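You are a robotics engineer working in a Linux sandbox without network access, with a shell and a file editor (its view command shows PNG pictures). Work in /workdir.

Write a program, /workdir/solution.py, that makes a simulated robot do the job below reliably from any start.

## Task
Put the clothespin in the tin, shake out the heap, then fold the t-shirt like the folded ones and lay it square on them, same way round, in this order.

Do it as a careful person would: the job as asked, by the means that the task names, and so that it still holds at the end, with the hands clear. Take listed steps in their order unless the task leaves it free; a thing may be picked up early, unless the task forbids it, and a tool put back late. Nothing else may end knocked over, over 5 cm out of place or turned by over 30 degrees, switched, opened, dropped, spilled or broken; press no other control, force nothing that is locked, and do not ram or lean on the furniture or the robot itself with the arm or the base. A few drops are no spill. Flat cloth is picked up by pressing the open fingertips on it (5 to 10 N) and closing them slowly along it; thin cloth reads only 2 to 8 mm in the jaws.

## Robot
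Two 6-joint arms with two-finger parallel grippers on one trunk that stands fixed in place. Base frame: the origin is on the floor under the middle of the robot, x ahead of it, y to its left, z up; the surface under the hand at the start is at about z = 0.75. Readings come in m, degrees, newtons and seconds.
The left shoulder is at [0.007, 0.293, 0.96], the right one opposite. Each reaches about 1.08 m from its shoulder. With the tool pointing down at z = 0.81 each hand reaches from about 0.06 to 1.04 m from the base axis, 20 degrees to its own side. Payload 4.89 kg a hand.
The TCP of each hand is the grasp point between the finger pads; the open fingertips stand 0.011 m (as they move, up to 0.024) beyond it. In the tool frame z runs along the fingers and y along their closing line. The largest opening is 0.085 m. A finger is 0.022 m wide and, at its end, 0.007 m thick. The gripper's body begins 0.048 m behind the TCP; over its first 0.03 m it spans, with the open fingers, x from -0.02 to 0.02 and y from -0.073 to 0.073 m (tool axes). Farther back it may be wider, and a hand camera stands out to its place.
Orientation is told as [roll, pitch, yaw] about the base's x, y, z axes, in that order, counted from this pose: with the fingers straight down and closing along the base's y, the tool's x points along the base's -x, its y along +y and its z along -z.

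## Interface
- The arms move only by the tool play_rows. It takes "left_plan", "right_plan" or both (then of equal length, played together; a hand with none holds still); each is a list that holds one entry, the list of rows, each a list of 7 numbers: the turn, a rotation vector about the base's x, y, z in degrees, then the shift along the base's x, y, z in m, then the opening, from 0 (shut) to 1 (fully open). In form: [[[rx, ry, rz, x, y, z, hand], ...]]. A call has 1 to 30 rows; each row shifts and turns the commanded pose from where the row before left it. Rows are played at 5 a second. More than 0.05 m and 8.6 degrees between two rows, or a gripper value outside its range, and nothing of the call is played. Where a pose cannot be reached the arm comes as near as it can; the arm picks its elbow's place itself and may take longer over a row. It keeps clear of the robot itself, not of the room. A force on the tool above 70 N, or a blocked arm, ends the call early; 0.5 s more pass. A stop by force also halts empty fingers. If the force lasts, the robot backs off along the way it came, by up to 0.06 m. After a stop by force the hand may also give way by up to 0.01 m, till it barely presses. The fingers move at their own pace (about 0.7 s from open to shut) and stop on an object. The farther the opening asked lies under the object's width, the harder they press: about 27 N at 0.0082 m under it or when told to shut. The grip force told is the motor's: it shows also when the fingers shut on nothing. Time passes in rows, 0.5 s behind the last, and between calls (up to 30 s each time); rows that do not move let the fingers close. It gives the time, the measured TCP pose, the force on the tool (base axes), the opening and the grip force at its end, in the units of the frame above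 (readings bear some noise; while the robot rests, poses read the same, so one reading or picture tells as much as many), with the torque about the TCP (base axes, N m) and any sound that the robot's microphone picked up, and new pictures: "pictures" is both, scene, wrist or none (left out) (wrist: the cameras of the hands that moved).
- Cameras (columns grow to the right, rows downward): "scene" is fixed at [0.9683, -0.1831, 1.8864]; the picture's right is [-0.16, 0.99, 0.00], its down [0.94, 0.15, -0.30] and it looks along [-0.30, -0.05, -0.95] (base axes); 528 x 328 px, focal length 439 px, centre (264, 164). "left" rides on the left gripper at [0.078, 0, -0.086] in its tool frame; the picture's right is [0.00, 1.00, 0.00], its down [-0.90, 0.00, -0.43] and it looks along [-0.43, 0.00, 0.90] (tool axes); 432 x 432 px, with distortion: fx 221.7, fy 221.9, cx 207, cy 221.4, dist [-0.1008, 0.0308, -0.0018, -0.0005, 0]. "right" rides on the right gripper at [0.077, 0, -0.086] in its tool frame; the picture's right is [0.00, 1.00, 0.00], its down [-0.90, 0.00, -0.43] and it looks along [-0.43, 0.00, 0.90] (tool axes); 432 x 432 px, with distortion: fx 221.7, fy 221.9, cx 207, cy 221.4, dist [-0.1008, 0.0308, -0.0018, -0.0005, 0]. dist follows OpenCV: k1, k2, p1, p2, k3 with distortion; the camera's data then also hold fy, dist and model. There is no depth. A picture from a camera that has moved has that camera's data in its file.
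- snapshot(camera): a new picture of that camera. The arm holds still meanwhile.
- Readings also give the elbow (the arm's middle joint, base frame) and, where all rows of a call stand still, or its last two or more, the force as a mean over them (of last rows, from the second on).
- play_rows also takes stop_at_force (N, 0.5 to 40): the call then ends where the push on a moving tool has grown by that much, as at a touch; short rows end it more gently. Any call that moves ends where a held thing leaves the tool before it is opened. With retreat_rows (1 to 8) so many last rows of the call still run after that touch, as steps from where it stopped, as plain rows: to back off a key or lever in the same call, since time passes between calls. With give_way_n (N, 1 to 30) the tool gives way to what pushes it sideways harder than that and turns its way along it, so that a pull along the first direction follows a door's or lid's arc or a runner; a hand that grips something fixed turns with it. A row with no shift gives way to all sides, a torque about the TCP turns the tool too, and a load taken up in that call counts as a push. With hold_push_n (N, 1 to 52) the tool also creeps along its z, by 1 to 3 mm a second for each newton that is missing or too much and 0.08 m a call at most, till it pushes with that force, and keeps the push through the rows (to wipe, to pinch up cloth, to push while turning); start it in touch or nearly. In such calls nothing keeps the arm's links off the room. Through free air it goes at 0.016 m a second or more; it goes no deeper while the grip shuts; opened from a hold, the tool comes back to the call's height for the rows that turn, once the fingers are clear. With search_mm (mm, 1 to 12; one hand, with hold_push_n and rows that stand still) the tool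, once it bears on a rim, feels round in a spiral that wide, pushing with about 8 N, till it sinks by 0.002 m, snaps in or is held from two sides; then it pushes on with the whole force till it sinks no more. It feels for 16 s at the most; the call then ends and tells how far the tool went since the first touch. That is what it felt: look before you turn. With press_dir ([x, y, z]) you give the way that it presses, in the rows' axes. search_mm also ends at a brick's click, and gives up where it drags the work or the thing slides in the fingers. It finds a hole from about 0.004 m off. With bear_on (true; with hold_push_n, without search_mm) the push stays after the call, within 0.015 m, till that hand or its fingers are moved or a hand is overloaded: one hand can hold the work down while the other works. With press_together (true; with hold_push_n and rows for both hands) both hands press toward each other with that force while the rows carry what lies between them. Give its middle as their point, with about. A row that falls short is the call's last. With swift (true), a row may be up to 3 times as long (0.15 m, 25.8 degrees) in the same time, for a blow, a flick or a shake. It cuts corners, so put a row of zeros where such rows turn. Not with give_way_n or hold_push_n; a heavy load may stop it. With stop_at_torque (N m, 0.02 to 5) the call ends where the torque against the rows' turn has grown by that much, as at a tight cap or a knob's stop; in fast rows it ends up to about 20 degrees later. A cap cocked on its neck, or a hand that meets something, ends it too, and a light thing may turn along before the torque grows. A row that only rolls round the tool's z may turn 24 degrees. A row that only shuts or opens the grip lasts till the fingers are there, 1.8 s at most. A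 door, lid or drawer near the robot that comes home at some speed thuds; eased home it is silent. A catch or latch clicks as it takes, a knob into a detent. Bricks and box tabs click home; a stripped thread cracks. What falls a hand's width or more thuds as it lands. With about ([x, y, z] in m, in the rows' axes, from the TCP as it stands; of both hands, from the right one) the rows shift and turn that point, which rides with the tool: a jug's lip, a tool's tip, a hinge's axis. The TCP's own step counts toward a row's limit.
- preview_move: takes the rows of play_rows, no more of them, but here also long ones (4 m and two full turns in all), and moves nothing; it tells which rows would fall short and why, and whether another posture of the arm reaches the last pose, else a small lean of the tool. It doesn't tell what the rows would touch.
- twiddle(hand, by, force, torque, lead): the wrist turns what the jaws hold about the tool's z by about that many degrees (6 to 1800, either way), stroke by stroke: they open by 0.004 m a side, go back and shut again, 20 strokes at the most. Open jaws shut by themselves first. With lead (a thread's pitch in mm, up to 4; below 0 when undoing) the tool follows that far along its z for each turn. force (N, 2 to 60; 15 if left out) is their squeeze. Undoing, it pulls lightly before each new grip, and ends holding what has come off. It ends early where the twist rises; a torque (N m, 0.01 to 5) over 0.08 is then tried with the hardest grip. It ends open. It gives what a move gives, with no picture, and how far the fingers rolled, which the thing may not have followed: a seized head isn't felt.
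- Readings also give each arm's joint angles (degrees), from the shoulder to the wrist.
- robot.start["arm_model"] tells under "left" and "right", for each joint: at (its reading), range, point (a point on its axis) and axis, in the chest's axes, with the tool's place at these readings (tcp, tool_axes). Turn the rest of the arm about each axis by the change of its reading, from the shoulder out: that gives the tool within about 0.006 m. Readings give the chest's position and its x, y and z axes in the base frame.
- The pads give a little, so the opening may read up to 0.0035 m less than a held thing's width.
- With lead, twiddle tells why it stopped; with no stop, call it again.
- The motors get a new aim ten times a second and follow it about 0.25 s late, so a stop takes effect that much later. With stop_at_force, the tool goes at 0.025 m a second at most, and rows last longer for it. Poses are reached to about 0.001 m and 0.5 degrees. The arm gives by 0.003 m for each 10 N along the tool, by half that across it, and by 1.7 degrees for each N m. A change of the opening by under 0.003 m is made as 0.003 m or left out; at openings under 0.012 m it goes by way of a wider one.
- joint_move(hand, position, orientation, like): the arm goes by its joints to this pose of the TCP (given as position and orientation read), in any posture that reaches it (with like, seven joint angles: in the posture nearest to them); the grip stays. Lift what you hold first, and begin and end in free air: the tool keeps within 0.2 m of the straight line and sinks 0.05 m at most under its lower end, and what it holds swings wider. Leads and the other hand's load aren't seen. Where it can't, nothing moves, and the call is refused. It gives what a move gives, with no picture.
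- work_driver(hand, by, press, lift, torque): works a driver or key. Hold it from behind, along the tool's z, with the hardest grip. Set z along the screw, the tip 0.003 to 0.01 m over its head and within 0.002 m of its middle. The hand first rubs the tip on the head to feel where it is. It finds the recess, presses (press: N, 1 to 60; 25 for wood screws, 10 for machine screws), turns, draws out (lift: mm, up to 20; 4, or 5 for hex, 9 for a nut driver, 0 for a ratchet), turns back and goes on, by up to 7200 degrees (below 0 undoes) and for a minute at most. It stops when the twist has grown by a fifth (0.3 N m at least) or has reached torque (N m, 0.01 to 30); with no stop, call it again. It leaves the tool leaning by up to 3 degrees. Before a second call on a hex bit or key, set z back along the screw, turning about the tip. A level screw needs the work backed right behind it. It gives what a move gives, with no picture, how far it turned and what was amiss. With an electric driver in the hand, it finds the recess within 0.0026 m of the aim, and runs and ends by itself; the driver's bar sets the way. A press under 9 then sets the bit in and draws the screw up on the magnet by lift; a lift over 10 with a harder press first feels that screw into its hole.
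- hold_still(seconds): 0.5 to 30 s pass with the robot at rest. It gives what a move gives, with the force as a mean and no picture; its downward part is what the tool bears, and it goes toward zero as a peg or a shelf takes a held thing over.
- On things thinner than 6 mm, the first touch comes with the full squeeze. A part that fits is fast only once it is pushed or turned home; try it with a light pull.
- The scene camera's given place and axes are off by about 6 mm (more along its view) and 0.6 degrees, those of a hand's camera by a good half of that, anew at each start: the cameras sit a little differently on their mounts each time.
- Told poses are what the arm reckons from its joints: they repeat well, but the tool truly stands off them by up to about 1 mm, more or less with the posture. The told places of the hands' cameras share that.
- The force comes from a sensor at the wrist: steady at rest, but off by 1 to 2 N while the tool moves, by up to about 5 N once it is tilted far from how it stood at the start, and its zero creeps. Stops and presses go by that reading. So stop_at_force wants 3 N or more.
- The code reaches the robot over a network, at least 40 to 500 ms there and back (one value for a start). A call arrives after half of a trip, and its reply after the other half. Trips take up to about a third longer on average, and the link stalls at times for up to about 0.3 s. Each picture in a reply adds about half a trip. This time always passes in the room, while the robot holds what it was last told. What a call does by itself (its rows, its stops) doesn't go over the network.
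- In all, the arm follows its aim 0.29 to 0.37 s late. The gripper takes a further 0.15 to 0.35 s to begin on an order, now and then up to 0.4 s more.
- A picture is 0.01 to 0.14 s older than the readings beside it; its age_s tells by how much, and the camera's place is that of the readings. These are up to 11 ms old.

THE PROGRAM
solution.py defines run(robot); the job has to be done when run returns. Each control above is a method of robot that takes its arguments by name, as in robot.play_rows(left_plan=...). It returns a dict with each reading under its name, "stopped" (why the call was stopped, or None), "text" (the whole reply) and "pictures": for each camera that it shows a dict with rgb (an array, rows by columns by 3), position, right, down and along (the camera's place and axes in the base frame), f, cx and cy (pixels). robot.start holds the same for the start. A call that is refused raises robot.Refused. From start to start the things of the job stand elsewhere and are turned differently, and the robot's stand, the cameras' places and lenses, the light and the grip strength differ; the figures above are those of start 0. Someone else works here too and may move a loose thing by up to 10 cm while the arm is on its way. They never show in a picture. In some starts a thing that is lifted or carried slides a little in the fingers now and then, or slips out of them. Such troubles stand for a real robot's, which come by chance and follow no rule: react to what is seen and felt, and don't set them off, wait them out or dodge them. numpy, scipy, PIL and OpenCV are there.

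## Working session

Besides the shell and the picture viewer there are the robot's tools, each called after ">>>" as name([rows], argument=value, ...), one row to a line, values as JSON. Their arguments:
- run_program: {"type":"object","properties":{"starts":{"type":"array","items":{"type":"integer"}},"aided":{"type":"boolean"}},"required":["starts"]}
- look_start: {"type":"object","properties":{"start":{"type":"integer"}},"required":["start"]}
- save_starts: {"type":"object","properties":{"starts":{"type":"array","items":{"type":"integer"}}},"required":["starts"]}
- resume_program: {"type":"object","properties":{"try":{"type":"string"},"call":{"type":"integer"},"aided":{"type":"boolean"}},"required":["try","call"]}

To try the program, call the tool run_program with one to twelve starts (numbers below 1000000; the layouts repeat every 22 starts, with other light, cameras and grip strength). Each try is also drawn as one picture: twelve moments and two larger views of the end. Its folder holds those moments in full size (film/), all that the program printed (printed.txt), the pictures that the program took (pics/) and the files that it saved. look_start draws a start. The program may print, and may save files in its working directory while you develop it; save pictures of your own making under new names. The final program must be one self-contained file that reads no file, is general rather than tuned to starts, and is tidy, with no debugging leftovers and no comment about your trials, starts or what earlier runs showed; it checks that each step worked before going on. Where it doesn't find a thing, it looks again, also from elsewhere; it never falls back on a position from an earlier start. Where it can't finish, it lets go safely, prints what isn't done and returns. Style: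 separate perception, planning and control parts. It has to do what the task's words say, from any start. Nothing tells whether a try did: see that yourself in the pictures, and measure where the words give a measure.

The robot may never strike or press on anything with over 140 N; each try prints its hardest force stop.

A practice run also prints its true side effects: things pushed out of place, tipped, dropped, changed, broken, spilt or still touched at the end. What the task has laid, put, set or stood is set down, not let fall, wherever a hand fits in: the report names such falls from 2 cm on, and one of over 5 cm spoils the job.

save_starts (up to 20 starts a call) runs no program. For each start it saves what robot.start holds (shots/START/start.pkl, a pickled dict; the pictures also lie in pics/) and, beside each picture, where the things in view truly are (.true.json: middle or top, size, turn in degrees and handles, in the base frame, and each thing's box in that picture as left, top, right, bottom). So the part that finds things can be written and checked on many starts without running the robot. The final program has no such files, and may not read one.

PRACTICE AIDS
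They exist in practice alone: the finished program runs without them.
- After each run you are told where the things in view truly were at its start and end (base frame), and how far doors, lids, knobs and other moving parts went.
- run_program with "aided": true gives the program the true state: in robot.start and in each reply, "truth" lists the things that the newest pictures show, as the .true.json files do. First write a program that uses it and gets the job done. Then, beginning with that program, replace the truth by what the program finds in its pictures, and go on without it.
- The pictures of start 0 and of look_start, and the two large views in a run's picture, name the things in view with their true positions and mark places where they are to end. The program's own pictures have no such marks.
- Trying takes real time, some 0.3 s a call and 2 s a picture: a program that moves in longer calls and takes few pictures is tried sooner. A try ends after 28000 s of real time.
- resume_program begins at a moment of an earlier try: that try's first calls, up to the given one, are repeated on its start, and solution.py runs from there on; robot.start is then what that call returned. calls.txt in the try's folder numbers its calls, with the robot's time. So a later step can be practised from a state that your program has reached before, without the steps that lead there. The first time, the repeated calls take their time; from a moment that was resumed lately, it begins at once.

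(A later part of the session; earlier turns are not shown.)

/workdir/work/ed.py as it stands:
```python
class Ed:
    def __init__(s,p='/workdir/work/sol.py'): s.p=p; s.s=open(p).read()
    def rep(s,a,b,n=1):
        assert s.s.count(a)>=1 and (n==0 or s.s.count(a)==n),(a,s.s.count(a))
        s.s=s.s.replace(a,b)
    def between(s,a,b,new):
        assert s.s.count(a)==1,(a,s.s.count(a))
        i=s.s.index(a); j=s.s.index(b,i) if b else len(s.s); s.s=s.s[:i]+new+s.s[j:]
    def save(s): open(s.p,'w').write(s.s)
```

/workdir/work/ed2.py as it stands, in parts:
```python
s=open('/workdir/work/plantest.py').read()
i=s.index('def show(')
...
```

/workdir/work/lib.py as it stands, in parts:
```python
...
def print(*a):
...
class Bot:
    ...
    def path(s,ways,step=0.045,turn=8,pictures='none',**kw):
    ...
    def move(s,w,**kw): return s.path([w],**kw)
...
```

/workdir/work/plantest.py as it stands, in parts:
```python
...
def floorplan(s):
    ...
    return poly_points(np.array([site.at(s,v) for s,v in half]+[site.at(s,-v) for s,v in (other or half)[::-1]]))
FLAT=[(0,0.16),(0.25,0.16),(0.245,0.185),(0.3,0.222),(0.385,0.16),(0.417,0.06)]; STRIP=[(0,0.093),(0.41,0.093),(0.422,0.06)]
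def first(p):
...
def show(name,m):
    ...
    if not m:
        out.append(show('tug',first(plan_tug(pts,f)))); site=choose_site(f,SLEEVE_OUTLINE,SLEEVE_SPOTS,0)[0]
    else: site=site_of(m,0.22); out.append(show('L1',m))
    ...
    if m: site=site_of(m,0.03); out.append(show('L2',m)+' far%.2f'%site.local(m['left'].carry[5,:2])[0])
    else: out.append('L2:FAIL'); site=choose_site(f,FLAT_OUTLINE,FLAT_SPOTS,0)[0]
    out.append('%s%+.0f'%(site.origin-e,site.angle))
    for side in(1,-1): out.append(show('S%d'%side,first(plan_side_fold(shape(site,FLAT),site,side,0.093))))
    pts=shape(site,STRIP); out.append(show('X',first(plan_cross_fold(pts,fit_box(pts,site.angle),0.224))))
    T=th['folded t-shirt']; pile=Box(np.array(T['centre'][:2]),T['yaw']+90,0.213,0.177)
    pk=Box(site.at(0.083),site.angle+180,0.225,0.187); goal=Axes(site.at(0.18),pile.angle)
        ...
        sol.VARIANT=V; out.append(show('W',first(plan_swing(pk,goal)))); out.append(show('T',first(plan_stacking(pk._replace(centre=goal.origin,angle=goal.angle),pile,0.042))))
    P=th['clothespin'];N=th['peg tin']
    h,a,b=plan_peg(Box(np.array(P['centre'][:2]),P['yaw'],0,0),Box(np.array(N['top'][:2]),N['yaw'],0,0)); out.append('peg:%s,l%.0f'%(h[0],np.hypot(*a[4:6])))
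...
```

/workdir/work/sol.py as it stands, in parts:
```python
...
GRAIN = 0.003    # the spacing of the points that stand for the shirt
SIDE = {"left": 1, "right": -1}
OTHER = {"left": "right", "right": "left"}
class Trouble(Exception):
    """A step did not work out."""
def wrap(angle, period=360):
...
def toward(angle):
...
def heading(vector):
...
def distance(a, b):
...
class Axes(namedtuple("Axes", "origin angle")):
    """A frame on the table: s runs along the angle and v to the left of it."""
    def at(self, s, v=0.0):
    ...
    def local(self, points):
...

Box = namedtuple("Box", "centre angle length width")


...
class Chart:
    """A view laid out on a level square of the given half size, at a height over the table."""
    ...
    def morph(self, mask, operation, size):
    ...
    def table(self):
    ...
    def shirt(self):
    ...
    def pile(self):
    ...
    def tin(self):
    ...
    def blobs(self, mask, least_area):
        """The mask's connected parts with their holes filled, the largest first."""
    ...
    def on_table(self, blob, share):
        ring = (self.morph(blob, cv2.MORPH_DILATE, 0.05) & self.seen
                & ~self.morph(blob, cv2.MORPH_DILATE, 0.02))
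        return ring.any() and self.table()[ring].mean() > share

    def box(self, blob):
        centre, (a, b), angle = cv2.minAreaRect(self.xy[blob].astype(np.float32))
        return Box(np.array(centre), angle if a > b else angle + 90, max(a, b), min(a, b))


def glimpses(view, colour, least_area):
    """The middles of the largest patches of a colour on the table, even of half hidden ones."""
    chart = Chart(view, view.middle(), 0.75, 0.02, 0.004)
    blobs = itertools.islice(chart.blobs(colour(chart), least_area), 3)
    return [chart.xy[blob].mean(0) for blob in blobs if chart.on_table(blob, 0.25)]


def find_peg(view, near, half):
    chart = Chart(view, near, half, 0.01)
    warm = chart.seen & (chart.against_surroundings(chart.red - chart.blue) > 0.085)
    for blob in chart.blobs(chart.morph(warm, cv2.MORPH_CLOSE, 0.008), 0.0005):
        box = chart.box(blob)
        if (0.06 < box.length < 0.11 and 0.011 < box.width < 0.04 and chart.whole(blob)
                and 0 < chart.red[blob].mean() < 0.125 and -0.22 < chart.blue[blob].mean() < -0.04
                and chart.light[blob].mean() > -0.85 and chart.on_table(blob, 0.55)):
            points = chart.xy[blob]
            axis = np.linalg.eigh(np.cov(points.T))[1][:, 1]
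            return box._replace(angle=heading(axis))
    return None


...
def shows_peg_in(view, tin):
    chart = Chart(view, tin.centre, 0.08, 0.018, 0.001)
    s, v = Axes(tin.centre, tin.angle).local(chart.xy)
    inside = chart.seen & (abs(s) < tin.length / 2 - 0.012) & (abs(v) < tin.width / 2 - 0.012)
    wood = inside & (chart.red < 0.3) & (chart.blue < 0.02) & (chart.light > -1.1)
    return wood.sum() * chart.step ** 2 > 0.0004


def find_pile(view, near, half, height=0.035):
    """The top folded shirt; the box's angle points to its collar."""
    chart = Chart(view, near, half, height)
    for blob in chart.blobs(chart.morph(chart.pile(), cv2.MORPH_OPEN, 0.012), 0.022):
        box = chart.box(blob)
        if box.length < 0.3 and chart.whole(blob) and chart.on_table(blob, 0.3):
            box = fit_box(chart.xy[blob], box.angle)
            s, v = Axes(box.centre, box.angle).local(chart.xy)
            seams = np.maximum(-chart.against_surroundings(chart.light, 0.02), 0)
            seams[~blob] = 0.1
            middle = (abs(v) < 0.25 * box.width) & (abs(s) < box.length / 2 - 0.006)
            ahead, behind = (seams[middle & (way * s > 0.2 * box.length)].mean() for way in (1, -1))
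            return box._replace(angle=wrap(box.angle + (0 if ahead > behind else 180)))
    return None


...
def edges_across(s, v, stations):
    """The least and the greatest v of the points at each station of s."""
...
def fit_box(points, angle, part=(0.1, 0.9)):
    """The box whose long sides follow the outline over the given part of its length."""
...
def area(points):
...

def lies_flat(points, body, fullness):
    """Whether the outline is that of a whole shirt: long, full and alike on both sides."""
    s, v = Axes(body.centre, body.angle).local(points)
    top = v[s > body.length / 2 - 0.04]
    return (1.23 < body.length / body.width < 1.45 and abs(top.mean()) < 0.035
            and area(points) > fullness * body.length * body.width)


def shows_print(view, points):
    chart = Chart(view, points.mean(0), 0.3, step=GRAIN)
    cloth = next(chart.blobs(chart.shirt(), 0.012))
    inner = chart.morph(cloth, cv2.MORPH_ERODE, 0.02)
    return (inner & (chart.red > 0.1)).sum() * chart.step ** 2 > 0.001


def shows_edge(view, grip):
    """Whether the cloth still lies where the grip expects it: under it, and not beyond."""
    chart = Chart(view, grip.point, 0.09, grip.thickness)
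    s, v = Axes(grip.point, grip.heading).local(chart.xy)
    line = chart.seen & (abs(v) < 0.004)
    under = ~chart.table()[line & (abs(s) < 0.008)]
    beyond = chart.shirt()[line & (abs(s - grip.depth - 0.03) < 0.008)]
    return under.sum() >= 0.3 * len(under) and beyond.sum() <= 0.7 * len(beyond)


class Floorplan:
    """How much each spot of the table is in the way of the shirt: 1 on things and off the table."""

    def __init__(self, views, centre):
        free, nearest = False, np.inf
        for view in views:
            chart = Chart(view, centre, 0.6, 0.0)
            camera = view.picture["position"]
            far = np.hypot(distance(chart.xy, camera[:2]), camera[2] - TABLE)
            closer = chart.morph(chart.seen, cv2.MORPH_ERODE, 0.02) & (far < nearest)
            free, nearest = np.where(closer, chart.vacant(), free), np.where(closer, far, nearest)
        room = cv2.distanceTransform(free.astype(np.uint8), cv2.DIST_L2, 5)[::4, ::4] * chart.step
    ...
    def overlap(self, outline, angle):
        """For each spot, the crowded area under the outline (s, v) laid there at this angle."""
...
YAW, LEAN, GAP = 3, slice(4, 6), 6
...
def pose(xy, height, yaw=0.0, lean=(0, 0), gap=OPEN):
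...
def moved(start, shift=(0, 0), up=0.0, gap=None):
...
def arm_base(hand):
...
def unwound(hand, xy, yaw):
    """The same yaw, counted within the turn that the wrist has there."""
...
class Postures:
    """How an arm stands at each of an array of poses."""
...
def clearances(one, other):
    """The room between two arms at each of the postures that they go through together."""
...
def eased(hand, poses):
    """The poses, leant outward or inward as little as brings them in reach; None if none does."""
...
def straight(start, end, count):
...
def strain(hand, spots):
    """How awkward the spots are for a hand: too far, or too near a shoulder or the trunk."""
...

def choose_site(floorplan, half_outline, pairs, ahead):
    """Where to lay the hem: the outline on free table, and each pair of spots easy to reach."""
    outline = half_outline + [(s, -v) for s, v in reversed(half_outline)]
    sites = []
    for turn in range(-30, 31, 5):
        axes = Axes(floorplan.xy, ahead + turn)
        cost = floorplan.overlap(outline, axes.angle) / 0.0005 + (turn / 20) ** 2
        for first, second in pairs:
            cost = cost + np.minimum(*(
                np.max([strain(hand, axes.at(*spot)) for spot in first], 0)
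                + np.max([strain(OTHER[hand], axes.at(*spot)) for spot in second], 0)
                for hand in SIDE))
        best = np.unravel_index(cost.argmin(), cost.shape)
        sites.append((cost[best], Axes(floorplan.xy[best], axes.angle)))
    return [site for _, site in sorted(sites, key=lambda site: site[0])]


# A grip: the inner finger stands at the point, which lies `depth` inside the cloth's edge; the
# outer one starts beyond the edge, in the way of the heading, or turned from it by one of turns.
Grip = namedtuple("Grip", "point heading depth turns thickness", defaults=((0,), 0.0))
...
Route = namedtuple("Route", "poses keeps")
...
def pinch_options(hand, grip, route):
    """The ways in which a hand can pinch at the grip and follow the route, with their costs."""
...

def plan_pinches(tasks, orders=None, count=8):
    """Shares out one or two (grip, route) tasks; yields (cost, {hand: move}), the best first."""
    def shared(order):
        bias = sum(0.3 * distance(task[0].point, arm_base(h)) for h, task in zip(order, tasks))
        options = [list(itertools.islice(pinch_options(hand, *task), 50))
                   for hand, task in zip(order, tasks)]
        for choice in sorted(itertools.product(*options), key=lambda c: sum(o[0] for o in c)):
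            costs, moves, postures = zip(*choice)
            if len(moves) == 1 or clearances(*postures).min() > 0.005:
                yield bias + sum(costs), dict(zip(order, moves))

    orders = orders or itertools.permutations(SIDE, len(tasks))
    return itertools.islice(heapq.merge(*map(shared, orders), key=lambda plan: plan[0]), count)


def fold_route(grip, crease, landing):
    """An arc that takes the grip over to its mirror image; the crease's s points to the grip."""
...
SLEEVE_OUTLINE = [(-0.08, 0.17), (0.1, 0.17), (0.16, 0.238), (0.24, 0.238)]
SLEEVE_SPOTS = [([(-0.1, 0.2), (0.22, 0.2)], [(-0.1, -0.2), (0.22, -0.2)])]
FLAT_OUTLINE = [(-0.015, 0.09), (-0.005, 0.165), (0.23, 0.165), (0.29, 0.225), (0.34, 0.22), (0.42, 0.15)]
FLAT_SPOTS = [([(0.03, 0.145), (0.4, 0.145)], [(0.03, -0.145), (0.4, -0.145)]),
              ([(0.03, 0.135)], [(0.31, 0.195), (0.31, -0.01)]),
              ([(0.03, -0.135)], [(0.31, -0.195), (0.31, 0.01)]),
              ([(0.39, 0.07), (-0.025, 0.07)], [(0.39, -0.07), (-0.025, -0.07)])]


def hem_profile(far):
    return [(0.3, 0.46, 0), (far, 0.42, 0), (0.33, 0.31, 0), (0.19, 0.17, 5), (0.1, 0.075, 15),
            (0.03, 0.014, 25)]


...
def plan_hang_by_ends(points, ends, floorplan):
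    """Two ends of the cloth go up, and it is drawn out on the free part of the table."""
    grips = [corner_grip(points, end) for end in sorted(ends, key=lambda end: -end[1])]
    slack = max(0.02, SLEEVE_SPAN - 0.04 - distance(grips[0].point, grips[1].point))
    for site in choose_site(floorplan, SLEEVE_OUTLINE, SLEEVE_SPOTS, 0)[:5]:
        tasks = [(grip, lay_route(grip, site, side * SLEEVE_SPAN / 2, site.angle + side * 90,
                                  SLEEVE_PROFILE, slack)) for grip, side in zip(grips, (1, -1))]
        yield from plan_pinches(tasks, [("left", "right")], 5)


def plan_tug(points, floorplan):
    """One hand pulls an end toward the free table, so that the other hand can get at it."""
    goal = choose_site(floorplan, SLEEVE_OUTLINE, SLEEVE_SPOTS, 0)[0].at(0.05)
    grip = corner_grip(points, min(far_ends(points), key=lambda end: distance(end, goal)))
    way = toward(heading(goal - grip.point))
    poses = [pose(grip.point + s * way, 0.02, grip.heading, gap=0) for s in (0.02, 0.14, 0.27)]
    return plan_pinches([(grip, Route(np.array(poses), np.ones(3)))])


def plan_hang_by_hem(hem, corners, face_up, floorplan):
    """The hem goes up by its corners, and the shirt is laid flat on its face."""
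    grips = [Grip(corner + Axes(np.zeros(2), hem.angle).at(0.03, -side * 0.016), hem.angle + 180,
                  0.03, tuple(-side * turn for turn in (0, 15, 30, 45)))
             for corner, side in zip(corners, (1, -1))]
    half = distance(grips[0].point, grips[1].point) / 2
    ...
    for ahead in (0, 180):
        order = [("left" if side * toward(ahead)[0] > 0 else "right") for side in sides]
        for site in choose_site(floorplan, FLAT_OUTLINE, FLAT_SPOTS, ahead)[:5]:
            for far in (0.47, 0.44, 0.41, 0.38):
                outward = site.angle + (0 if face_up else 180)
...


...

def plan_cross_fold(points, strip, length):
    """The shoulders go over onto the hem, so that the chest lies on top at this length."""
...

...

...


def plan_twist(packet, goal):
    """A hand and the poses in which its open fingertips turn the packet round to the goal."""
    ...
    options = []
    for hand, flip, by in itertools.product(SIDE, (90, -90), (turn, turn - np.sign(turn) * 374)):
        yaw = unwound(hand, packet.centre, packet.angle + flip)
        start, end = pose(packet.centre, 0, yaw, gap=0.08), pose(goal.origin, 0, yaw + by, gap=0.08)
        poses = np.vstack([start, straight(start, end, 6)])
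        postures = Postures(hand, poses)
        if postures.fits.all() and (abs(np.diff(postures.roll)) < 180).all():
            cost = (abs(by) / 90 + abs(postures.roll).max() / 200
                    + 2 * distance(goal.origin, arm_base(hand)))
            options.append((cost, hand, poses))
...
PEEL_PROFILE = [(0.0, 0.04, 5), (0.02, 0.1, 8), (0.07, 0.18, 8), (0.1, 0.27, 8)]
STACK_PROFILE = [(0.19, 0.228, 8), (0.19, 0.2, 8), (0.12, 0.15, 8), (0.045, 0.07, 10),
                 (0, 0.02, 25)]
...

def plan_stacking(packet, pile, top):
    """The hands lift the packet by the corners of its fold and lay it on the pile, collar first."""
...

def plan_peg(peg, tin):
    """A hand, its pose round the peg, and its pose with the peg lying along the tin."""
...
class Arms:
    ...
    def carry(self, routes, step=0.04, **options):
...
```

```bash
cd /workdir; python3 - <<'EOF'
import sys; sys.path.insert(0,'work')
from ed import Ed
e=Ed()
# ---- perception
e.rep('''    """The top folded shirt; the box's angle points to its collar."""
    chart = Chart(view, near, half, height)
''','''    """The top folded shirt with its rounded rim; the box's angle points to its collar."""
    chart, rim = Chart(view, near, half, height), 0.008
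''')
e.rep('''            return box._replace(angle=wrap(box.angle + (0 if ahead > behind else 180)))
''','''            return Box(box.centre, wrap(box.angle + (0 if ahead > behind else 180)),
                       box.length + 2 * rim, box.width + 2 * rim)
''')
e.rep('''Box = namedtuple("Box", "centre angle length width")
''','''class Box(namedtuple("Box", "centre angle length width")):
    """A rectangle on the table whose length runs along the angle."""

    @property
    def axes(self):
        return Axes(self.centre, self.angle)

    def corners(self):
        return np.array([self.axes.at(s * self.length / 2, v * self.width / 2)
                         for s, v in ((1, 1), (1, -1), (-1, -1), (-1, 1))])

    def points(self):
        s, v = np.meshgrid(*(np.arange(-size / 2, size / 2, GRAIN)
                             for size in (self.length, self.width)))
        return self.axes.at(s.reshape(-1, 1), v.reshape(-1, 1))

    def beyond(self, points):
        """How far each of the points lies outside the rectangle."""
        s, v = self.axes.local(points)
        return np.maximum(abs(s) - self.length / 2, abs(v) - self.width / 2)


def bounding_box(points):
    centre, (a, b), angle = cv2.minAreaRect(points.astype(np.float32))
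    return Box(np.array(centre), angle if a > b else angle + 90, max(a, b), min(a, b))
''')
e.between('''    def box(self, blob):''','''def glimpses''','''
''')
e.s=e.s.replace("return ring.any() and self.table()[ring].mean() > share\n\n\n\n","return ring.any() and self.table()[ring].mean() > share\n\n\n")
e.rep("chart.box(blob)","bounding_box(chart.xy[blob])",3)
e.rep("Axes(tin.centre, tin.angle).local","tin.axes.local")
e.rep("Axes(box.centre, box.angle).local","box.axes.local")
e.between('def lies_flat(','def shows_edge(','''def lies_flat(points, body, fullness):
    """Whether the outline is that of a whole shirt: wide, long and full, with both sleeves out."""
    s, v = body.axes.local(points)
    top, upper = v[s > body.length / 2 - 0.04], v[s > 0]
    return (body.width > 0.3 and 1.23 < body.length / body.width < 1.45 and abs(top.mean()) < 0.035
            and min(upper.max(), -upper.min()) > 0.56 * body.width
            and area(points) > fullness * body.length * body.width)


def find_print(view, points):
    """The middle of the print on the shirt's chest, or None if that does not show."""
    chart = Chart(view, points.mean(0), 0.3, 0.02, GRAIN)
    cloth = next(chart.blobs(chart.shirt(), 0.012), np.zeros_like(chart.seen))
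    red = chart.xy[chart.morph(cloth, cv2.MORPH_ERODE, 0.02) & (chart.red > 0.1)]
    return np.median(red, 0) if area(red) > 0.001 else None


def fit_packet(points, chest):
    """The box of the folded shirt; its angle points from the print on the chest to the collar."""
    box = bounding_box(points)
    return fit_box(points, box.angle + 90 * round((heading(box.centre - chest) - box.angle) / 90))


def is_neat(points, packet, pile):
    """Whether the packet is a full rectangle of the pile's size with nothing sticking out."""
    return (max(abs(packet.length - pile.length), abs(packet.width - pile.width)) < 0.022
            and area(points) > 0.92 * packet.length * packet.width
            and np.percentile(packet.beyond(points), 99.9) < 0.016)


def misfit(packet, pile):
    """How far the packet's edges lie from the pile's at the most."""
    return np.abs(pile.axes.local(pile.centre + packet.corners() - pile.corners())).max()


''')
# ---- planning
e.between('def choose_site(','# A grip: the inner','''def pair_strain(axes, first, second):
    """The strain on two hands that work at the first and the second spots (s, v) together."""
    return np.minimum(*(np.max([strain(hand, axes.at(*spot)) for spot in first], 0)
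                        + np.max([strain(OTHER[hand], axes.at(*spot)) for spot in second], 0)
                        for hand in SIDE))


def cheapest(floorplan, costs):
    """Yields the sites of a {angle: cost at each spot} table, the cheapest first."""
    angles, costs = list(costs), np.array(list(costs.values()))
    while np.isfinite(costs.min()):
        turn, *spot = np.unravel_index(costs.argmin(), costs.shape)
        site = Axes(floorplan.xy[tuple(spot)], angles[turn])
        costs[turn][distance(floorplan.xy, site.origin) < 0.02] = np.inf
        yield site


def choose_sites(floorplan, half_outline, pairs, ahead):
    """Where to lay the hem: the outline on free table, and each pair of spots easy to reach."""
    outline = half_outline + [(s, -v) for s, v in reversed(half_outline)]
    return cheapest(floorplan, {
        ahead + turn: floorplan.overlap(outline, ahead + turn) / 0.0005 + (turn / 20) ** 2
        + sum(weight * pair_strain(Axes(floorplan.xy, ahead + turn), first, second)
              for weight, first, second in pairs)
        for turn in range(-30, 31, 5)})


''')
e.rep('def plan_pinches(tasks, orders=None, count=8):','def plan_pinches(tasks, orders=None, count=8, room=0.005):')
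e.rep('clearances(*postures).min() > 0.005','clearances(*postures).min() > room')
e.rep('pinch_options(hand, *task), 50))','pinch_options(hand, *task), 30))')
e.rep('SLEEVE_SPOTS = [([(-0.1','SLEEVE_SPOTS = [(1, [(-0.1')
e.between('FLAT_OUTLINE =','def hem_profile','''FLAT_OUTLINE = [(-0.015, 0.09), (-0.005, 0.165), (0.23, 0.165), (0.29, 0.225), (0.34, 0.22),
                (0.42, 0.15)]
FLAT_SPOTS = [(1, [(0.03, 0.145), (0.4, 0.145)], [(0.03, -0.145), (0.4, -0.145)]),
              (0.3, [(0.03, 0.135)], [(0.31, 0.195), (0.31, -0.01)]),
              (0.3, [(0.03, -0.135)], [(0.31, -0.195), (0.31, 0.01)]),
              (2, [(0.39, 0.07), (-0.025, 0.07)], [(0.39, -0.07), (-0.025, -0.07)])]


''')
e.rep('for site in choose_site(floorplan, SLEEVE_OUTLINE, SLEEVE_SPOTS, 0)[:5]:','for site in itertools.islice(choose_sites(floorplan, SLEEVE_OUTLINE, SLEEVE_SPOTS, 0), 8):')
e.rep('choose_site(floorplan, SLEEVE_OUTLINE, SLEEVE_SPOTS, 0)[0].at(0.05)','next(choose_sites(floorplan, SLEEVE_OUTLINE, SLEEVE_SPOTS, 0)).at(0.05)')
e.rep('''        for site in choose_site(floorplan, FLAT_OUTLINE, FLAT_SPOTS, ahead)[:5]:
''','''        sites = itertools.islice(choose_sites(floorplan, FLAT_OUTLINE, FLAT_SPOTS, ahead), 100)
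        for site in itertools.islice(filter(suits_folding, sites), 6):
''')
e.rep('''def plan_hang_by_hem(''','''def suits_folding(site):
    """Whether both hands could do the cross fold there, with some room to spare."""
    strip = Box(site.at(0.215), site.angle, 0.43, 0.175)
    return any(plan_cross_fold(strip.points(), strip, 0.235, 0.015))


def plan_hang_by_hem(''')
e.between('def plan_cross_fold(','def plan_twist(','''def plan_cross_fold(points, strip, length, room=0.0):
    """The shoulders go over onto the hem, so that the chest lies on top at this length."""
    crease = Axes(strip.axes.at(strip.length / 2 - length - 0.008), strip.angle)
    s, v = strip.axes.local(points)
    edges = edges_across(s, v, [strip.length / 2 - 0.045])[::-1, 0]

    def task(side, edge):
        across = side * (min(side * edge, strip.width / 2) - 0.022)
        top = s[abs(v - across) < 0.006].max()
        grip = Grip(strip.axes.at(top - 0.028, across), strip.angle, 0.028,
                    tuple(side * turn for turn in (0, 15, 30, 45, 60)), 0.002)
        return grip, fold_route(grip, crease, 0.022)

    return plan_pinches(list(map(task, (1, -1), edges)), count=12, room=room)


''')
e.rep('''        poses = np.vstack([start, straight(start, end, 6)])
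        postures = Postures(hand, poses)
''','''        poses = np.vstack([start, straight(start, end, 6)])
        poses[1:, :2] = np.vstack([straight(start, end, 4), end, end])[:, :2]
        postures = Postures(hand, poses)
''')
e.between('def plan_stacking(','def plan_peg(','''def plan_stacking(packet, level, pile, top, room=0.0):
    """The hands lift the packet by the corners of its fold and lay it on the pile, collar first."""
    depth = 0.035
    source = Axes(packet.axes.at(depth - packet.length / 2), packet.angle)
    target = Axes(pile.axes.at(depth - 0.007 - packet.length / 2),
                  packet.angle + wrap(pile.angle - packet.angle))

    def task(side):
        v = side * (packet.width / 2 - 0.025)
        grip = Grip(source.at(0, v), source.angle + 180, depth,
                    tuple(-side * turn for turn in (0, 15, 30, 45)), level + 0.004)
        up, down = ([pose(axes.at(s, v), base + height, axes.angle + 180,
                          lean * toward(axes.angle), 0) for s, height, lean in profile]
                    for axes, base, profile in ((source, level, PEEL_PROFILE),
                                                (target, top, STACK_PROFILE)))
        poses = np.vstack([up, straight(up[-1], down[0], 3), down[1:]])
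        return grip, Route(poses, np.ones(len(poses)))

    return plan_pinches([task(1), task(-1)], [("left", "right")], 12, room)


def choose_stacking(floorplan, packet, pile, top):
    """Where the packet and the pile should lie side by side, so that both hands reach them."""
    side = np.sign(pile.axes.local(packet.centre)[1])
    ring = [0.14 * toward(angle) for angle in range(0, 360, 30)]
    cost = (floorplan.overlap(ring, 0) / 0.0005 + (distance(floorplan.xy, packet.centre) / 0.1) ** 2
            + 3 * pair_strain(Axes(floorplan.xy, pile.angle), [(-0.12, 0.07), (0, 0.07)],
                              [(-0.12, -0.07), (0, -0.07)]))
    aside = side * pile.axes.local(floorplan.xy)[1]
    for shift in np.arange(0, 0.45, 0.04):
        drawn = pile._replace(centre=pile.axes.at(0, side * shift))
        costs = {pile.angle: np.where(aside > max(shift + 0.24, 0.28), cost, np.inf)}
        for site in itertools.islice(cheapest(floorplan, costs), 4):
            turned = packet._replace(centre=site.origin, angle=site.angle)
            for _, moves in plan_stacking(turned, 0, drawn, top, 0.015):
                if all(distance(move.carry[:, LEAN], 0).max() < 43 for move in moves.values()):
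                    return turned, drawn
    raise Trouble("there is no place where both hands reach the shirt and the pile")


def plan_push(pile, goal):
    """A hand and the poses in which its open fingers push the pile's side till it is at the goal."""
    face = goal.angle + 90 * np.sign(goal.axes.local(2 * goal.centre - pile.centre)[1])
    way, flank = toward(face), pile.width / 2 + 0.01
    hands = sorted(SIDE, key=lambda hand: distance(pile.centre + goal.centre, 2 * arm_base(hand)))
    for hand, lean, flip in itertools.product(hands, (25, 15), (0, 180)):
        start = pose(pile.centre - (flank + 0.025) * way, 0.01,
                     unwound(hand, pile.centre, face + flip), lean * way)
        end = moved(start, goal.centre - pile.centre + 0.025 * way)
        poses = eased(hand, [moved(start, -0.02 * way, 0.1), start, *straight(start, end, 4),
                             moved(end, -0.025 * way), moved(end, -0.04 * way, 0.1)])
        if poses is not None:
            return hand, poses
    raise Trouble("no hand can push the pile")


''')
e.rep('''def plan_twist(packet, goal):''','''def plan_twist(packet, goal):''')
e.rep("pose(goal.origin, 0, yaw + by, gap=0.08)","pose(goal.centre, 0, yaw + by, gap=0.08)")
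e.rep("2 * distance(goal.origin, arm_base(hand))","2 * distance(goal.centre, arm_base(hand))")
e.rep("for hand, flip, by in itertools.product(SIDE, (90, -90), (turn, turn - np.sign(turn) * 374)):","for hand, flip, by in itertools.product(SIDE, (90, -90), (turn, turn - np.sign(turn) * 374)):")
e.save()
e=Ed('/workdir/work/plantest.py')
e.rep("site=choose_site(f,SLEEVE_OUTLINE,SLEEVE_SPOTS,0)[0]","site=next(choose_sites(f,SLEEVE_OUTLINE,SLEEVE_SPOTS,0))")
e.rep("site=choose_site(f,FLAT_OUTLINE,FLAT_SPOTS,0)[0]","site=next(choose_sites(f,FLAT_OUTLINE,FLAT_SPOTS,0))")
e.rep("(0,0.093),(0.41,0.093)","(0,0.087),(0.41,0.087)"); e.rep("site,side,0.093","site,side,0.085")
e.between("    T=th['folded t-shirt']; pile=Box","    P=th['clothespin']","""    T=th['folded t-shirt']; pile=Box(np.array(T['centre'][:2]),T['yaw']+90,0.229,0.189)
    pk=Box(site.at(0.075),site.angle+180,0.226,0.18)
    try:
        tu,dr=choose_stacking(f,pk,pile,0.042); D=distance(dr.centre,pile.centre); out.append('to%s D%.2f'%(tu.centre-e,D))
        out.append('tw:'+plan_twist(pk,tu)[0][0]); out.append(show('T',first(plan_stacking(tu,0,dr,0.042))))
        if D>0:
            for a,b in((pile,dr),(dr,pile)):
                h,p=plan_push(a,b); out.append('push:%s,%s,y%.0f'%(h[0],np.ptp(p[:,4:6],axis=0).round(),p[0,3]))
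    except Trouble as t: out.append('FAIL '+str(t))
""")
e.save()
EOF
(python3 work/plantest.py 0 1 2 3 4 5 6 7 8 9 10 > work/pt1.txt 2>&1 &  python3 work/plantest.py 11 12 13 14 15 16 17 18 19 20 21 > work/pt2.txt 2>&1; wait); cat work/pt1.txt work/pt2.txt
```

```text
0 L1:l+0,l0,e12/r-0,l0,e0 [ 0.13 -0.52]+5 L2:l+0,l0,e44/r+0,l0,e56 far0.47 [ 0.07 -0.58]+25 S1:r-0,l0,e30/l-0,l0,e34 S-1:r-0,l0,e30 X:l+15,l28,e23/r-45,l28,e30 to[ 0.17 -0.41] D0.20 tw:r T:l+0,l0,e41/r+0,l0,e25 push:r,[0. 0.],y93 push:r,[0. 0.],y-87 peg:r,l0 12s
1 L1:l+0,l0,e26/r+0,l0,e0 [ 0.12 -0.52]+5 L2:l+0,l0,e38/r-0,l0,e38 far0.47 [ 0.07 -0.56]+30 S1:r-0,l0,e30 S-1:r+0,l0,e30 X:l+15,l28,e28/r-15,l20,e26 to[ 0.16 -0.25] D0.36 tw:r T:l+0,l0,e37/r+0,l0,e25 push:r,[0. 0.],y91 push:r,[0. 0.],y-89 peg:r,l0 20s
2 L1:l+0,l0,e0/r+0,l10,e8 [ 0.13 -0.52]+5 L2:l+0,l0,e40/r+0,l0,e44 far0.47 [ 0.06 -0.54]+10 S1:l-0,l0,e30/r+0,l10,e30 S-1:l-0,l0,e30/r+0,l0,e30 X:l+15,l20,e30/r-15,l28,e30 to[ 0.17 -0.53] D0.08 tw:r T:l+0,l0,e31/r+0,l0,e25 push:r,[0. 0.],y93 push:r,[0. 0.],y-87 peg:r,l0 8s
3 L1:l-0,l10,e8/r+0,l10,e9 [ 0.17 -0.51]+0 L2:l+0,l0,e25/r+0,l0,e15 far0.47 [ 0.07 -0.58]+10 S1:r-0,l0,e30/l+0,l0,e30 S-1:r-0,l0,e30/l+0,l0,e30 X:l+15,l0,e25/r+0,l0,e23 to[ 0.19 -0.39] D0.24 tw:l T:l+0,l0,e10/r+0,l0,e10 push:r,[3. 4.],y99 push:r,[0. 0.],y-81 peg:r,l0 11s
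4 L1:l+0,l0,e18/r+15,l48,e40 [ 0.24 -0.56]+10 L2:l+0,l0,e15/r+0,l0,e25 far0.47 [ 0.09 -0.62]+15 S1:r+0,l0,e30/l+0,l0,e30 S-1:r+0,l0,e30/l+0,l0,e30 X:l+0,l0,e30/r+0,l0,e30 to[ 0.19 -0.6 ] D0.08 tw:l T:l-0,l0,e25/r+0,l0,e16 push:r,[8. 7.],y86 push:r,[0. 0.],y-94 peg:r,l0 8s
5 L1:l+0,l0,e0/r+0,l10,e8 [ 0.16 -0.52]+0 L2:l+0,l0,e25/r+0,l0,e25 far0.47 [ 0.05 -0.56]+5 S1:r+0,l0,e30/l+0,l0,e30 S-1:r-0,l0,e30/l+0,l0,e30 X:l+0,l0,e30/r+0,l0,e30 to[ 0.17 -0.55] D0.08 tw:r T:l+0,l0,e25/r+0,l0,e19 push:r,[0. 0.],y92 push:r,[0. 0.],y-88 peg:r,l0 10s
6 L1:l-0,l0,e0/r+0,l0,e0 [ 0.13 -0.51]+0 L2:l+0,l0,e34/r+0,l0,e25 far0.47 [ 0.05 -0.54]+5 S1:l+0,l0,e30/r+0,l0,e30 S-1:l-0,l0,e30/r+0,l0,e30 X:l+0,l20,e30/r+0,l0,e25 to[ 0.16 -0.27] D0.40 tw:r T:l+0,l0,e25/r+0,l0,e21 push:r,[0. 0.],y97 push:r,[0. 0.],y-83 peg:r,l0 32s
7 L1:l+0,l0,e0/r-0,l0,e0 [ 0.15 -0.52]+0 L2:l+0,l0,e28/r+0,l0,e25 far0.47 [ 0.05 -0.57]+5 S1:l+0,l0,e30/r+0,l0,e30 S-1:l-0,l0,e30/r+0,l0,e30 X:l+0,l10,e30/r+0,l0,e28 to[ 0.17 -0.44] D0.20 tw:r T:l+0,l0,e25/r+0,l0,e25 push:r,[0. 0.],y94 push:r,[0. 0.],y-86 peg:r,l0 17s
8 L1:l+0,l0,e0/r-0,l0,e0 [ 0.11 -0.52]+0 L2:l+0,l0,e28/r+0,l0,e25 far0.47 [ 0.05 -0.56]+5 S1:l+0,l0,e30/r+0,l0,e30 S-1:l-0,l0,e30/r+0,l0,e30 X:l+0,l0,e30/r+0,l0,e30 to[ 0.17 -0.39] D0.28 tw:r T:l+0,l0,e25/r+0,l0,e21 push:r,[0. 0.],y97 push:r,[0. 0.],y-83 peg:r,l0 22s
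9 tug:l-0,l0,e0 [ 0.14 -0.45]-15 L2:l+0,l0,e15/r+0,l0,e58 far0.47 [ 0.07 -0.58]+10 S1:r-0,l0,e30/l+0,l0,e30 S-1:r-0,l0,e30/l+0,l0,e30 X:l-0,l0,e20/r-30,l35,e32 to[ 0.17 -0.57] D0.00 tw:l T:l-0,l0,e25/r-0,l0,e25 peg:l,l0 12s
10 L1:l+0,l0,e0/r-0,l0,e0 [ 0.11 -0.52]+0 L2:l+0,l0,e50/r+0,l0,e50 far0.47 [ 0.04 -0.53]+10 S1:r-0,l0,e30/l+0,l0,e24 S-1:l-0,l10,e30/r+0,l10,e30 X:l+15,l35,e31/r-30,l28,e30 to[ 0.17 -0.49] D0.16 tw:r T:l+0,l0,e39/r+0,l0,e25 push:r,[0. 0.],y91 push:r,[0. 0.],y-89 peg:r,l0 10s
11 L1:l-0,l0,e2/r-0,l0,e0 [ 0.11 -0.5 ]+0 L2:l+0,l0,e66/r+0,l0,e64 far0.47 [ 0.03 -0.5 ]+5 S1:r+0,l0,e30/l+0,l0,e26 S-1:l+0,l0,e30/r+0,l0,e24 X:l+30,l42,e38/r-30,l48,e43 to[ 0.17 -0.48] D0.16 tw:r T:l+0,l0,e35/r-0,l0,e25 push:r,[0. 0.],y95 push:r,[0. 0.],y-85 peg:r,l0 8s
12 L1:l+0,l0,e0/r+0,l10,e8 [ 0.2  -0.52]+0 L2:l+0,l0,e25/r+0,l0,e19 far0.47 [ 0.07 -0.59]+10 S1:l-0,l0,e30/r+0,l0,e30 S-1:l-0,l0,e30/r+0,l0,e30 X:l-0,l0,e0/r+0,l0,e23 to[ 0.17 -0.33] D0.32 tw:r T:l+0,l0,e25/r+0,l0,e18 push:r,[0. 0.],y93 push:r,[0. 0.],y-87 peg:r,l0 28s
13 L1:l+0,l0,e0/r-0,l0,e0 [ 0.11 -0.5 ]+0 L2:l+0,l0,e34/r+0,l0,e32 far0.47 [ 0.06 -0.54]+10 S1:l-0,l0,e30/r+0,l0,e30 S-1:l-0,l0,e30/r+0,l0,e30 X:l+0,l20,e30/r+0,l0,e30 to[ 0.17 -0.39] D0.28 tw:r T:l+0,l0,e25/r+0,l0,e25 push:r,[0. 0.],y97 push:r,[0. 0.],y-83 peg:r,l0 21s
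14 L1:l+0,l0,e0/r+0,l10,e11 [ 0.13 -0.51]+0 L2:l+0,l0,e25/r+0,l0,e15 far0.47 [ 0.05 -0.54]+5 S1:r+0,l0,e30/l+0,l0,e30 S-1:l-0,l0,e30/r+0,l0,e30 X:l+0,l0,e30/r+0,l0,e23 to[ 0.17 -0.36] D0.28 tw:l T:l+0,l0,e25/r+0,l0,e13 push:r,[0. 0.],y93 push:r,[0. 0.],y-87 peg:r,l0 24s
15 L1:l+0,l0,e0/r-0,l0,e0 [ 0.19 -0.49]-5 L2:l+0,l0,e28/r-0,l0,e32 far0.47 [ 0.04 -0.51]+5 S1:r+0,l0,e30/l+0,l0,e23 S-1:l+0,l0,e30/r+0,l0,e30 X:l+0,l0,e30/r+0,l0,e30 to[ 0.17 -0.5 ] D0.04 tw:r T:l+0,l0,e25/r+0,l0,e25 push:r,[0. 0.],y98 push:r,[0. 0.],y-82 peg:r,l0 6s
16 L1:l+0,l0,e0/r+0,l10,e8 [ 0.22 -0.52]+5 L2:l+0,l0,e38/r+0,l0,e44 far0.47 [ 0.05 -0.54]+5 S1:r+0,l0,e30/l+0,l0,e20 S-1:l+0,l0,e30/r+0,l0,e25 X:l+0,l20,e30/r-15,l28,e30 to[ 0.17 -0.53] D0.00 tw:r T:l+0,l0,e25/r+0,l0,e25 peg:r,l0 3s
17 L1:l+0,l0,e0/r+0,l10,e8 [ 0.23 -0.52]+5 L2:l+0,l0,e28/r+0,l0,e36 far0.47 [ 0.06 -0.55]+10 S1:l+0,l0,e30/r+0,l0,e30 S-1:l-0,l0,e30/r+0,l0,e30 X:l+0,l0,e30/r+0,l10,e30 to[ 0.17 -0.53] D0.08 tw:r T:l+0,l0,e25/r+0,l0,e25 push:r,[0. 0.],y92 push:r,[0. 0.],y-88 peg:r,l0 9s
18 L1:l-0,l0,e0/r+0,l0,e0 [ 0.2  -0.51]+0 L2:l+0,l0,e40/r+0,l0,e38 far0.47 [ 0.04 -0.52]+0 S1:r+0,l0,e30/l+0,l0,e22 S-1:l+0,l0,e30/r+0,l0,e24 X:l+15,l20,e30/r-15,l20,e30 to[ 0.17 -0.52] D0.00 tw:r T:l+0,l0,e25/r+0,l0,e25 peg:r,l0 3s
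19 L1:l-0,l0,e0/r+0,l0,e0 [ 0.2  -0.52]+0 L2:l+0,l0,e25/r+0,l0,e25 far0.47 [ 0.05 -0.56]+5 S1:r+0,l0,e30/l+0,l0,e28 S-1:l-0,l0,e30/r+0,l0,e30 X:l+0,l0,e30/r+0,l0,e30 to[ 0.17 -0.55] D0.08 tw:r T:l+0,l0,e25/r+0,l0,e23 push:r,[0. 0.],y88 push:r,[0. 0.],y-92 peg:r,l0 9s
20 tug:l-0,l0,e0 [ 0.14 -0.46]-15 L2:l+0,l0,e15/r+0,l0,e58 far0.44 [ 0.11 -0.62]+15 S1:r-15,l0,e30/l+0,l10,e30 S-1:l+0,l0,e30/r+0,l0,e30 X:l-0,l0,e20/r-45,l42,e39 to[ 0.19 -0.61] D0.00 tw:l T:l-0,l0,e25/r+0,l0,e25 peg:l,l0 51s
21 L1:l-0,l0,e0/r+0,l0,e0 [ 0.2  -0.48]-5 L2:l-0,l0,e30/r+0,l0,e25 far0.47 [ 0.04 -0.49]+0 S1:l+0,l0,e30/r+0,l0,e30 S-1:l+0,l0,e30/r+0,l0,e30 X:l+0,l10,e30/r+0,l0,e30 to[ 0.16 -0.38] D0.16 tw:r T:l+0,l0,e25/r+0,l0,e23 push:r,[0. 0.],y94 push:r,[0. 0.],y-86 peg:r,l0 14s
```

```bash
cd /workdir; python3 - <<'EOF'
import sys; sys.path.insert(0,'work')
from ed import Ed
e=Ed()
e.between('def choose_stacking(','def plan_push(','''def choose_stacking(floorplan, packet, pile, top, room):
    """Where the packet and the pile should lie side by side, so that both hands reach them."""
    def suits(source, level, target):
        return any(all(distance(move.carry[:, LEAN], 0).max() < 45 for move in moves.values())
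                   for _, moves in plan_stacking(source, level, target, top, room))

    side = np.sign(pile.axes.local(packet.centre)[1])
    ring = [0.14 * toward(angle) for angle in range(0, 360, 30)]
    cost = (floorplan.overlap(ring, 0) / 0.0005 + (distance(floorplan.xy, packet.centre) / 0.1) ** 2
            + 3 * pair_strain(Axes(floorplan.xy, pile.angle), [(-0.12, 0.07), (0, 0.07)],
                              [(-0.12, -0.07), (0, -0.07)]))
    aside = side * pile.axes.local(floorplan.xy)[1]
    for shift in np.arange(0, 0.45, 0.04):
        drawn = pile._replace(centre=pile.axes.at(0, side * shift))
        costs = {pile.angle: np.where(aside > max(shift + 0.24, 0.28), cost, np.inf)}
        for site in itertools.islice(cheapest(floorplan, costs), 20 * suits(drawn, top, drawn)):
            turned = packet._replace(centre=site.origin, angle=site.angle)
            if suits(turned, 0, drawn):
                return turned, drawn
    raise Trouble("there is no place where both hands reach the shirt and the pile")


''')
e.save()
EOF
cat > work/reach5.py <<'EOF'
import sys; sys.path.insert(0,'/workdir/work')
from plantest import *
for s in map(int,sys.argv[1:]):
    f,th,e=floorplan(s); T=th['folded t-shirt']; pile=Box(np.array(T['centre'][:2]),T['yaw']+90,0.229,0.189)
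    pk=Box(e+[0.13,-0.54],185,0.226,0.18); out=[]
    for room in(0.004,0.012):
        t0=time.time()
        try:
            tu,dr=choose_stacking(f,pk,pile,0.042,room); D=distance(dr.centre,pile.centre); out.append('to%s D%.2f'%(tu.centre-e,D))
            out.append(show('T',first(plan_stacking(tu,0,dr,0.042))))
        except Trouble as t: out.append('FAIL '+str(t))
        out.append('%.0fs |'%(time.time()-t0))
    print(s,*out,flush=True)
EOF
(python3 work/reach5.py 0 1 2 3 4 5 6 7 8 9 10 > work/pt1.txt 2>&1 &  python3 work/reach5.py 11 12 13 14 15 16 17 18 19 20 21 > work/pt2.txt 2>&1; wait); cat work/pt1.txt work/pt2.txt
```

```text
0 to[ 0.17 -0.41] D0.20 T:l+0,l0,e41/r+0,l0,e25 1s | to[ 0.17 -0.41] D0.20 T:l+0,l0,e41/r+0,l0,e25 1s |
1 to[ 0.16 -0.29] D0.32 T:l+0,l0,e44/r+0,l0,e25 1s | to[ 0.16 -0.25] D0.36 T:l+0,l0,e37/r+0,l0,e25 15s |
2 to[ 0.17 -0.54] D0.04 T:l+0,l0,e39/r+0,l0,e25 0s | to[ 0.17 -0.53] D0.08 T:l+0,l0,e31/r+0,l0,e25 15s |
3 to[ 0.19 -0.39] D0.24 T:l+0,l0,e10/r+0,l0,e10 1s | to[ 0.19 -0.39] D0.24 T:l+0,l0,e10/r+0,l0,e10 1s |
4 to[ 0.19 -0.57] D0.04 T:l-0,l10,e25/r+0,l10,e13 0s | to[ 0.19 -0.57] D0.04 T:l-0,l10,e25/r+0,l10,e13 0s |
5 to[ 0.17 -0.54] D0.04 T:l+0,l0,e25/r+0,l0,e17 1s | to[ 0.17 -0.54] D0.08 T:l+0,l0,e25/r+0,l0,e19 14s |
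6 to[ 0.17 -0.31] D0.36 T:l+0,l0,e25/r+0,l0,e19 61s | to[ 0.16 -0.27] D0.40 T:l+0,l0,e25/r+0,l0,e21 79s |
7 to[ 0.17 -0.48] D0.16 T:l+0,l0,e25/r+0,l0,e23 65s | to[ 0.17 -0.44] D0.20 T:l+0,l0,e25/r+0,l0,e25 68s |
8 to[ 0.17 -0.43] D0.24 T:l+0,l0,e25/r+0,l0,e19 82s | to[ 0.17 -0.39] D0.28 T:l+0,l0,e25/r+0,l0,e21 75s |
9 to[ 0.17 -0.55] D0.00 T:l-0,l0,e25/r-0,l0,e25 0s | to[ 0.17 -0.55] D0.00 T:l-0,l0,e25/r-0,l0,e25 0s |
10 to[ 0.17 -0.49] D0.16 T:l+0,l0,e39/r+0,l0,e25 1s | to[ 0.17 -0.49] D0.16 T:l+0,l0,e39/r+0,l0,e25 2s |
11 to[ 0.17 -0.52] D0.12 T:l+0,l0,e44/r-0,l0,e25 1s | to[ 0.17 -0.52] D0.12 T:l+0,l0,e44/r-0,l0,e25 1s |
12 to[ 0.17 -0.33] D0.32 T:l+0,l0,e25/r+0,l0,e18 61s | to[ 0.17 -0.33] D0.32 T:l+0,l0,e25/r+0,l0,e18 49s |
13 to[ 0.17 -0.47] D0.20 T:l+0,l0,e25/r+0,l0,e25 44s | to[ 0.17 -0.43] D0.24 T:l+0,l0,e25/r+0,l0,e25 64s |
14 to[ 0.17 -0.4 ] D0.24 T:l+0,l0,e25/r+0,l0,e10 5s | to[ 0.17 -0.36] D0.28 T:l+0,l0,e25/r+0,l0,e13 22s |
15 to[ 0.17 -0.51] D0.00 T:l+0,l0,e25/r+0,l0,e25 0s | to[ 0.17 -0.51] D0.04 T:l+0,l0,e25/r+0,l0,e25 15s |
16 to[ 0.17 -0.54] D0.00 T:l+0,l0,e25/r+0,l0,e25 0s | to[ 0.17 -0.54] D0.00 T:l+0,l0,e25/r+0,l0,e25 0s |
17 to[ 0.17 -0.54] D0.04 T:l+0,l0,e28/r+0,l0,e25 16s | to[ 0.17 -0.54] D0.08 T:l+0,l0,e25/r+0,l0,e25 38s |
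18 to[ 0.17 -0.54] D0.00 T:l+0,l0,e25/r+0,l0,e25 0s | to[ 0.17 -0.54] D0.00 T:l+0,l0,e25/r+0,l0,e25 0s |
19 to[ 0.17 -0.54] D0.00 T:l+0,l0,e25/r+0,l0,e21 1s | to[ 0.17 -0.54] D0.04 T:l+0,l0,e25/r+0,l0,e21 2s |
20 to[ 0.19 -0.57] D0.00 T:l-0,l0,e25/r-0,l0,e25 0s | to[ 0.19 -0.57] D0.00 T:l-0,l0,e25/r-0,l0,e25 0s |
21 to[ 0.16 -0.42] D0.12 T:l+0,l0,e25/r+0,l0,e23 37s | to[ 0.16 -0.38] D0.16 T:l+0,l0,e25/r+0,l0,e23 60s |
```

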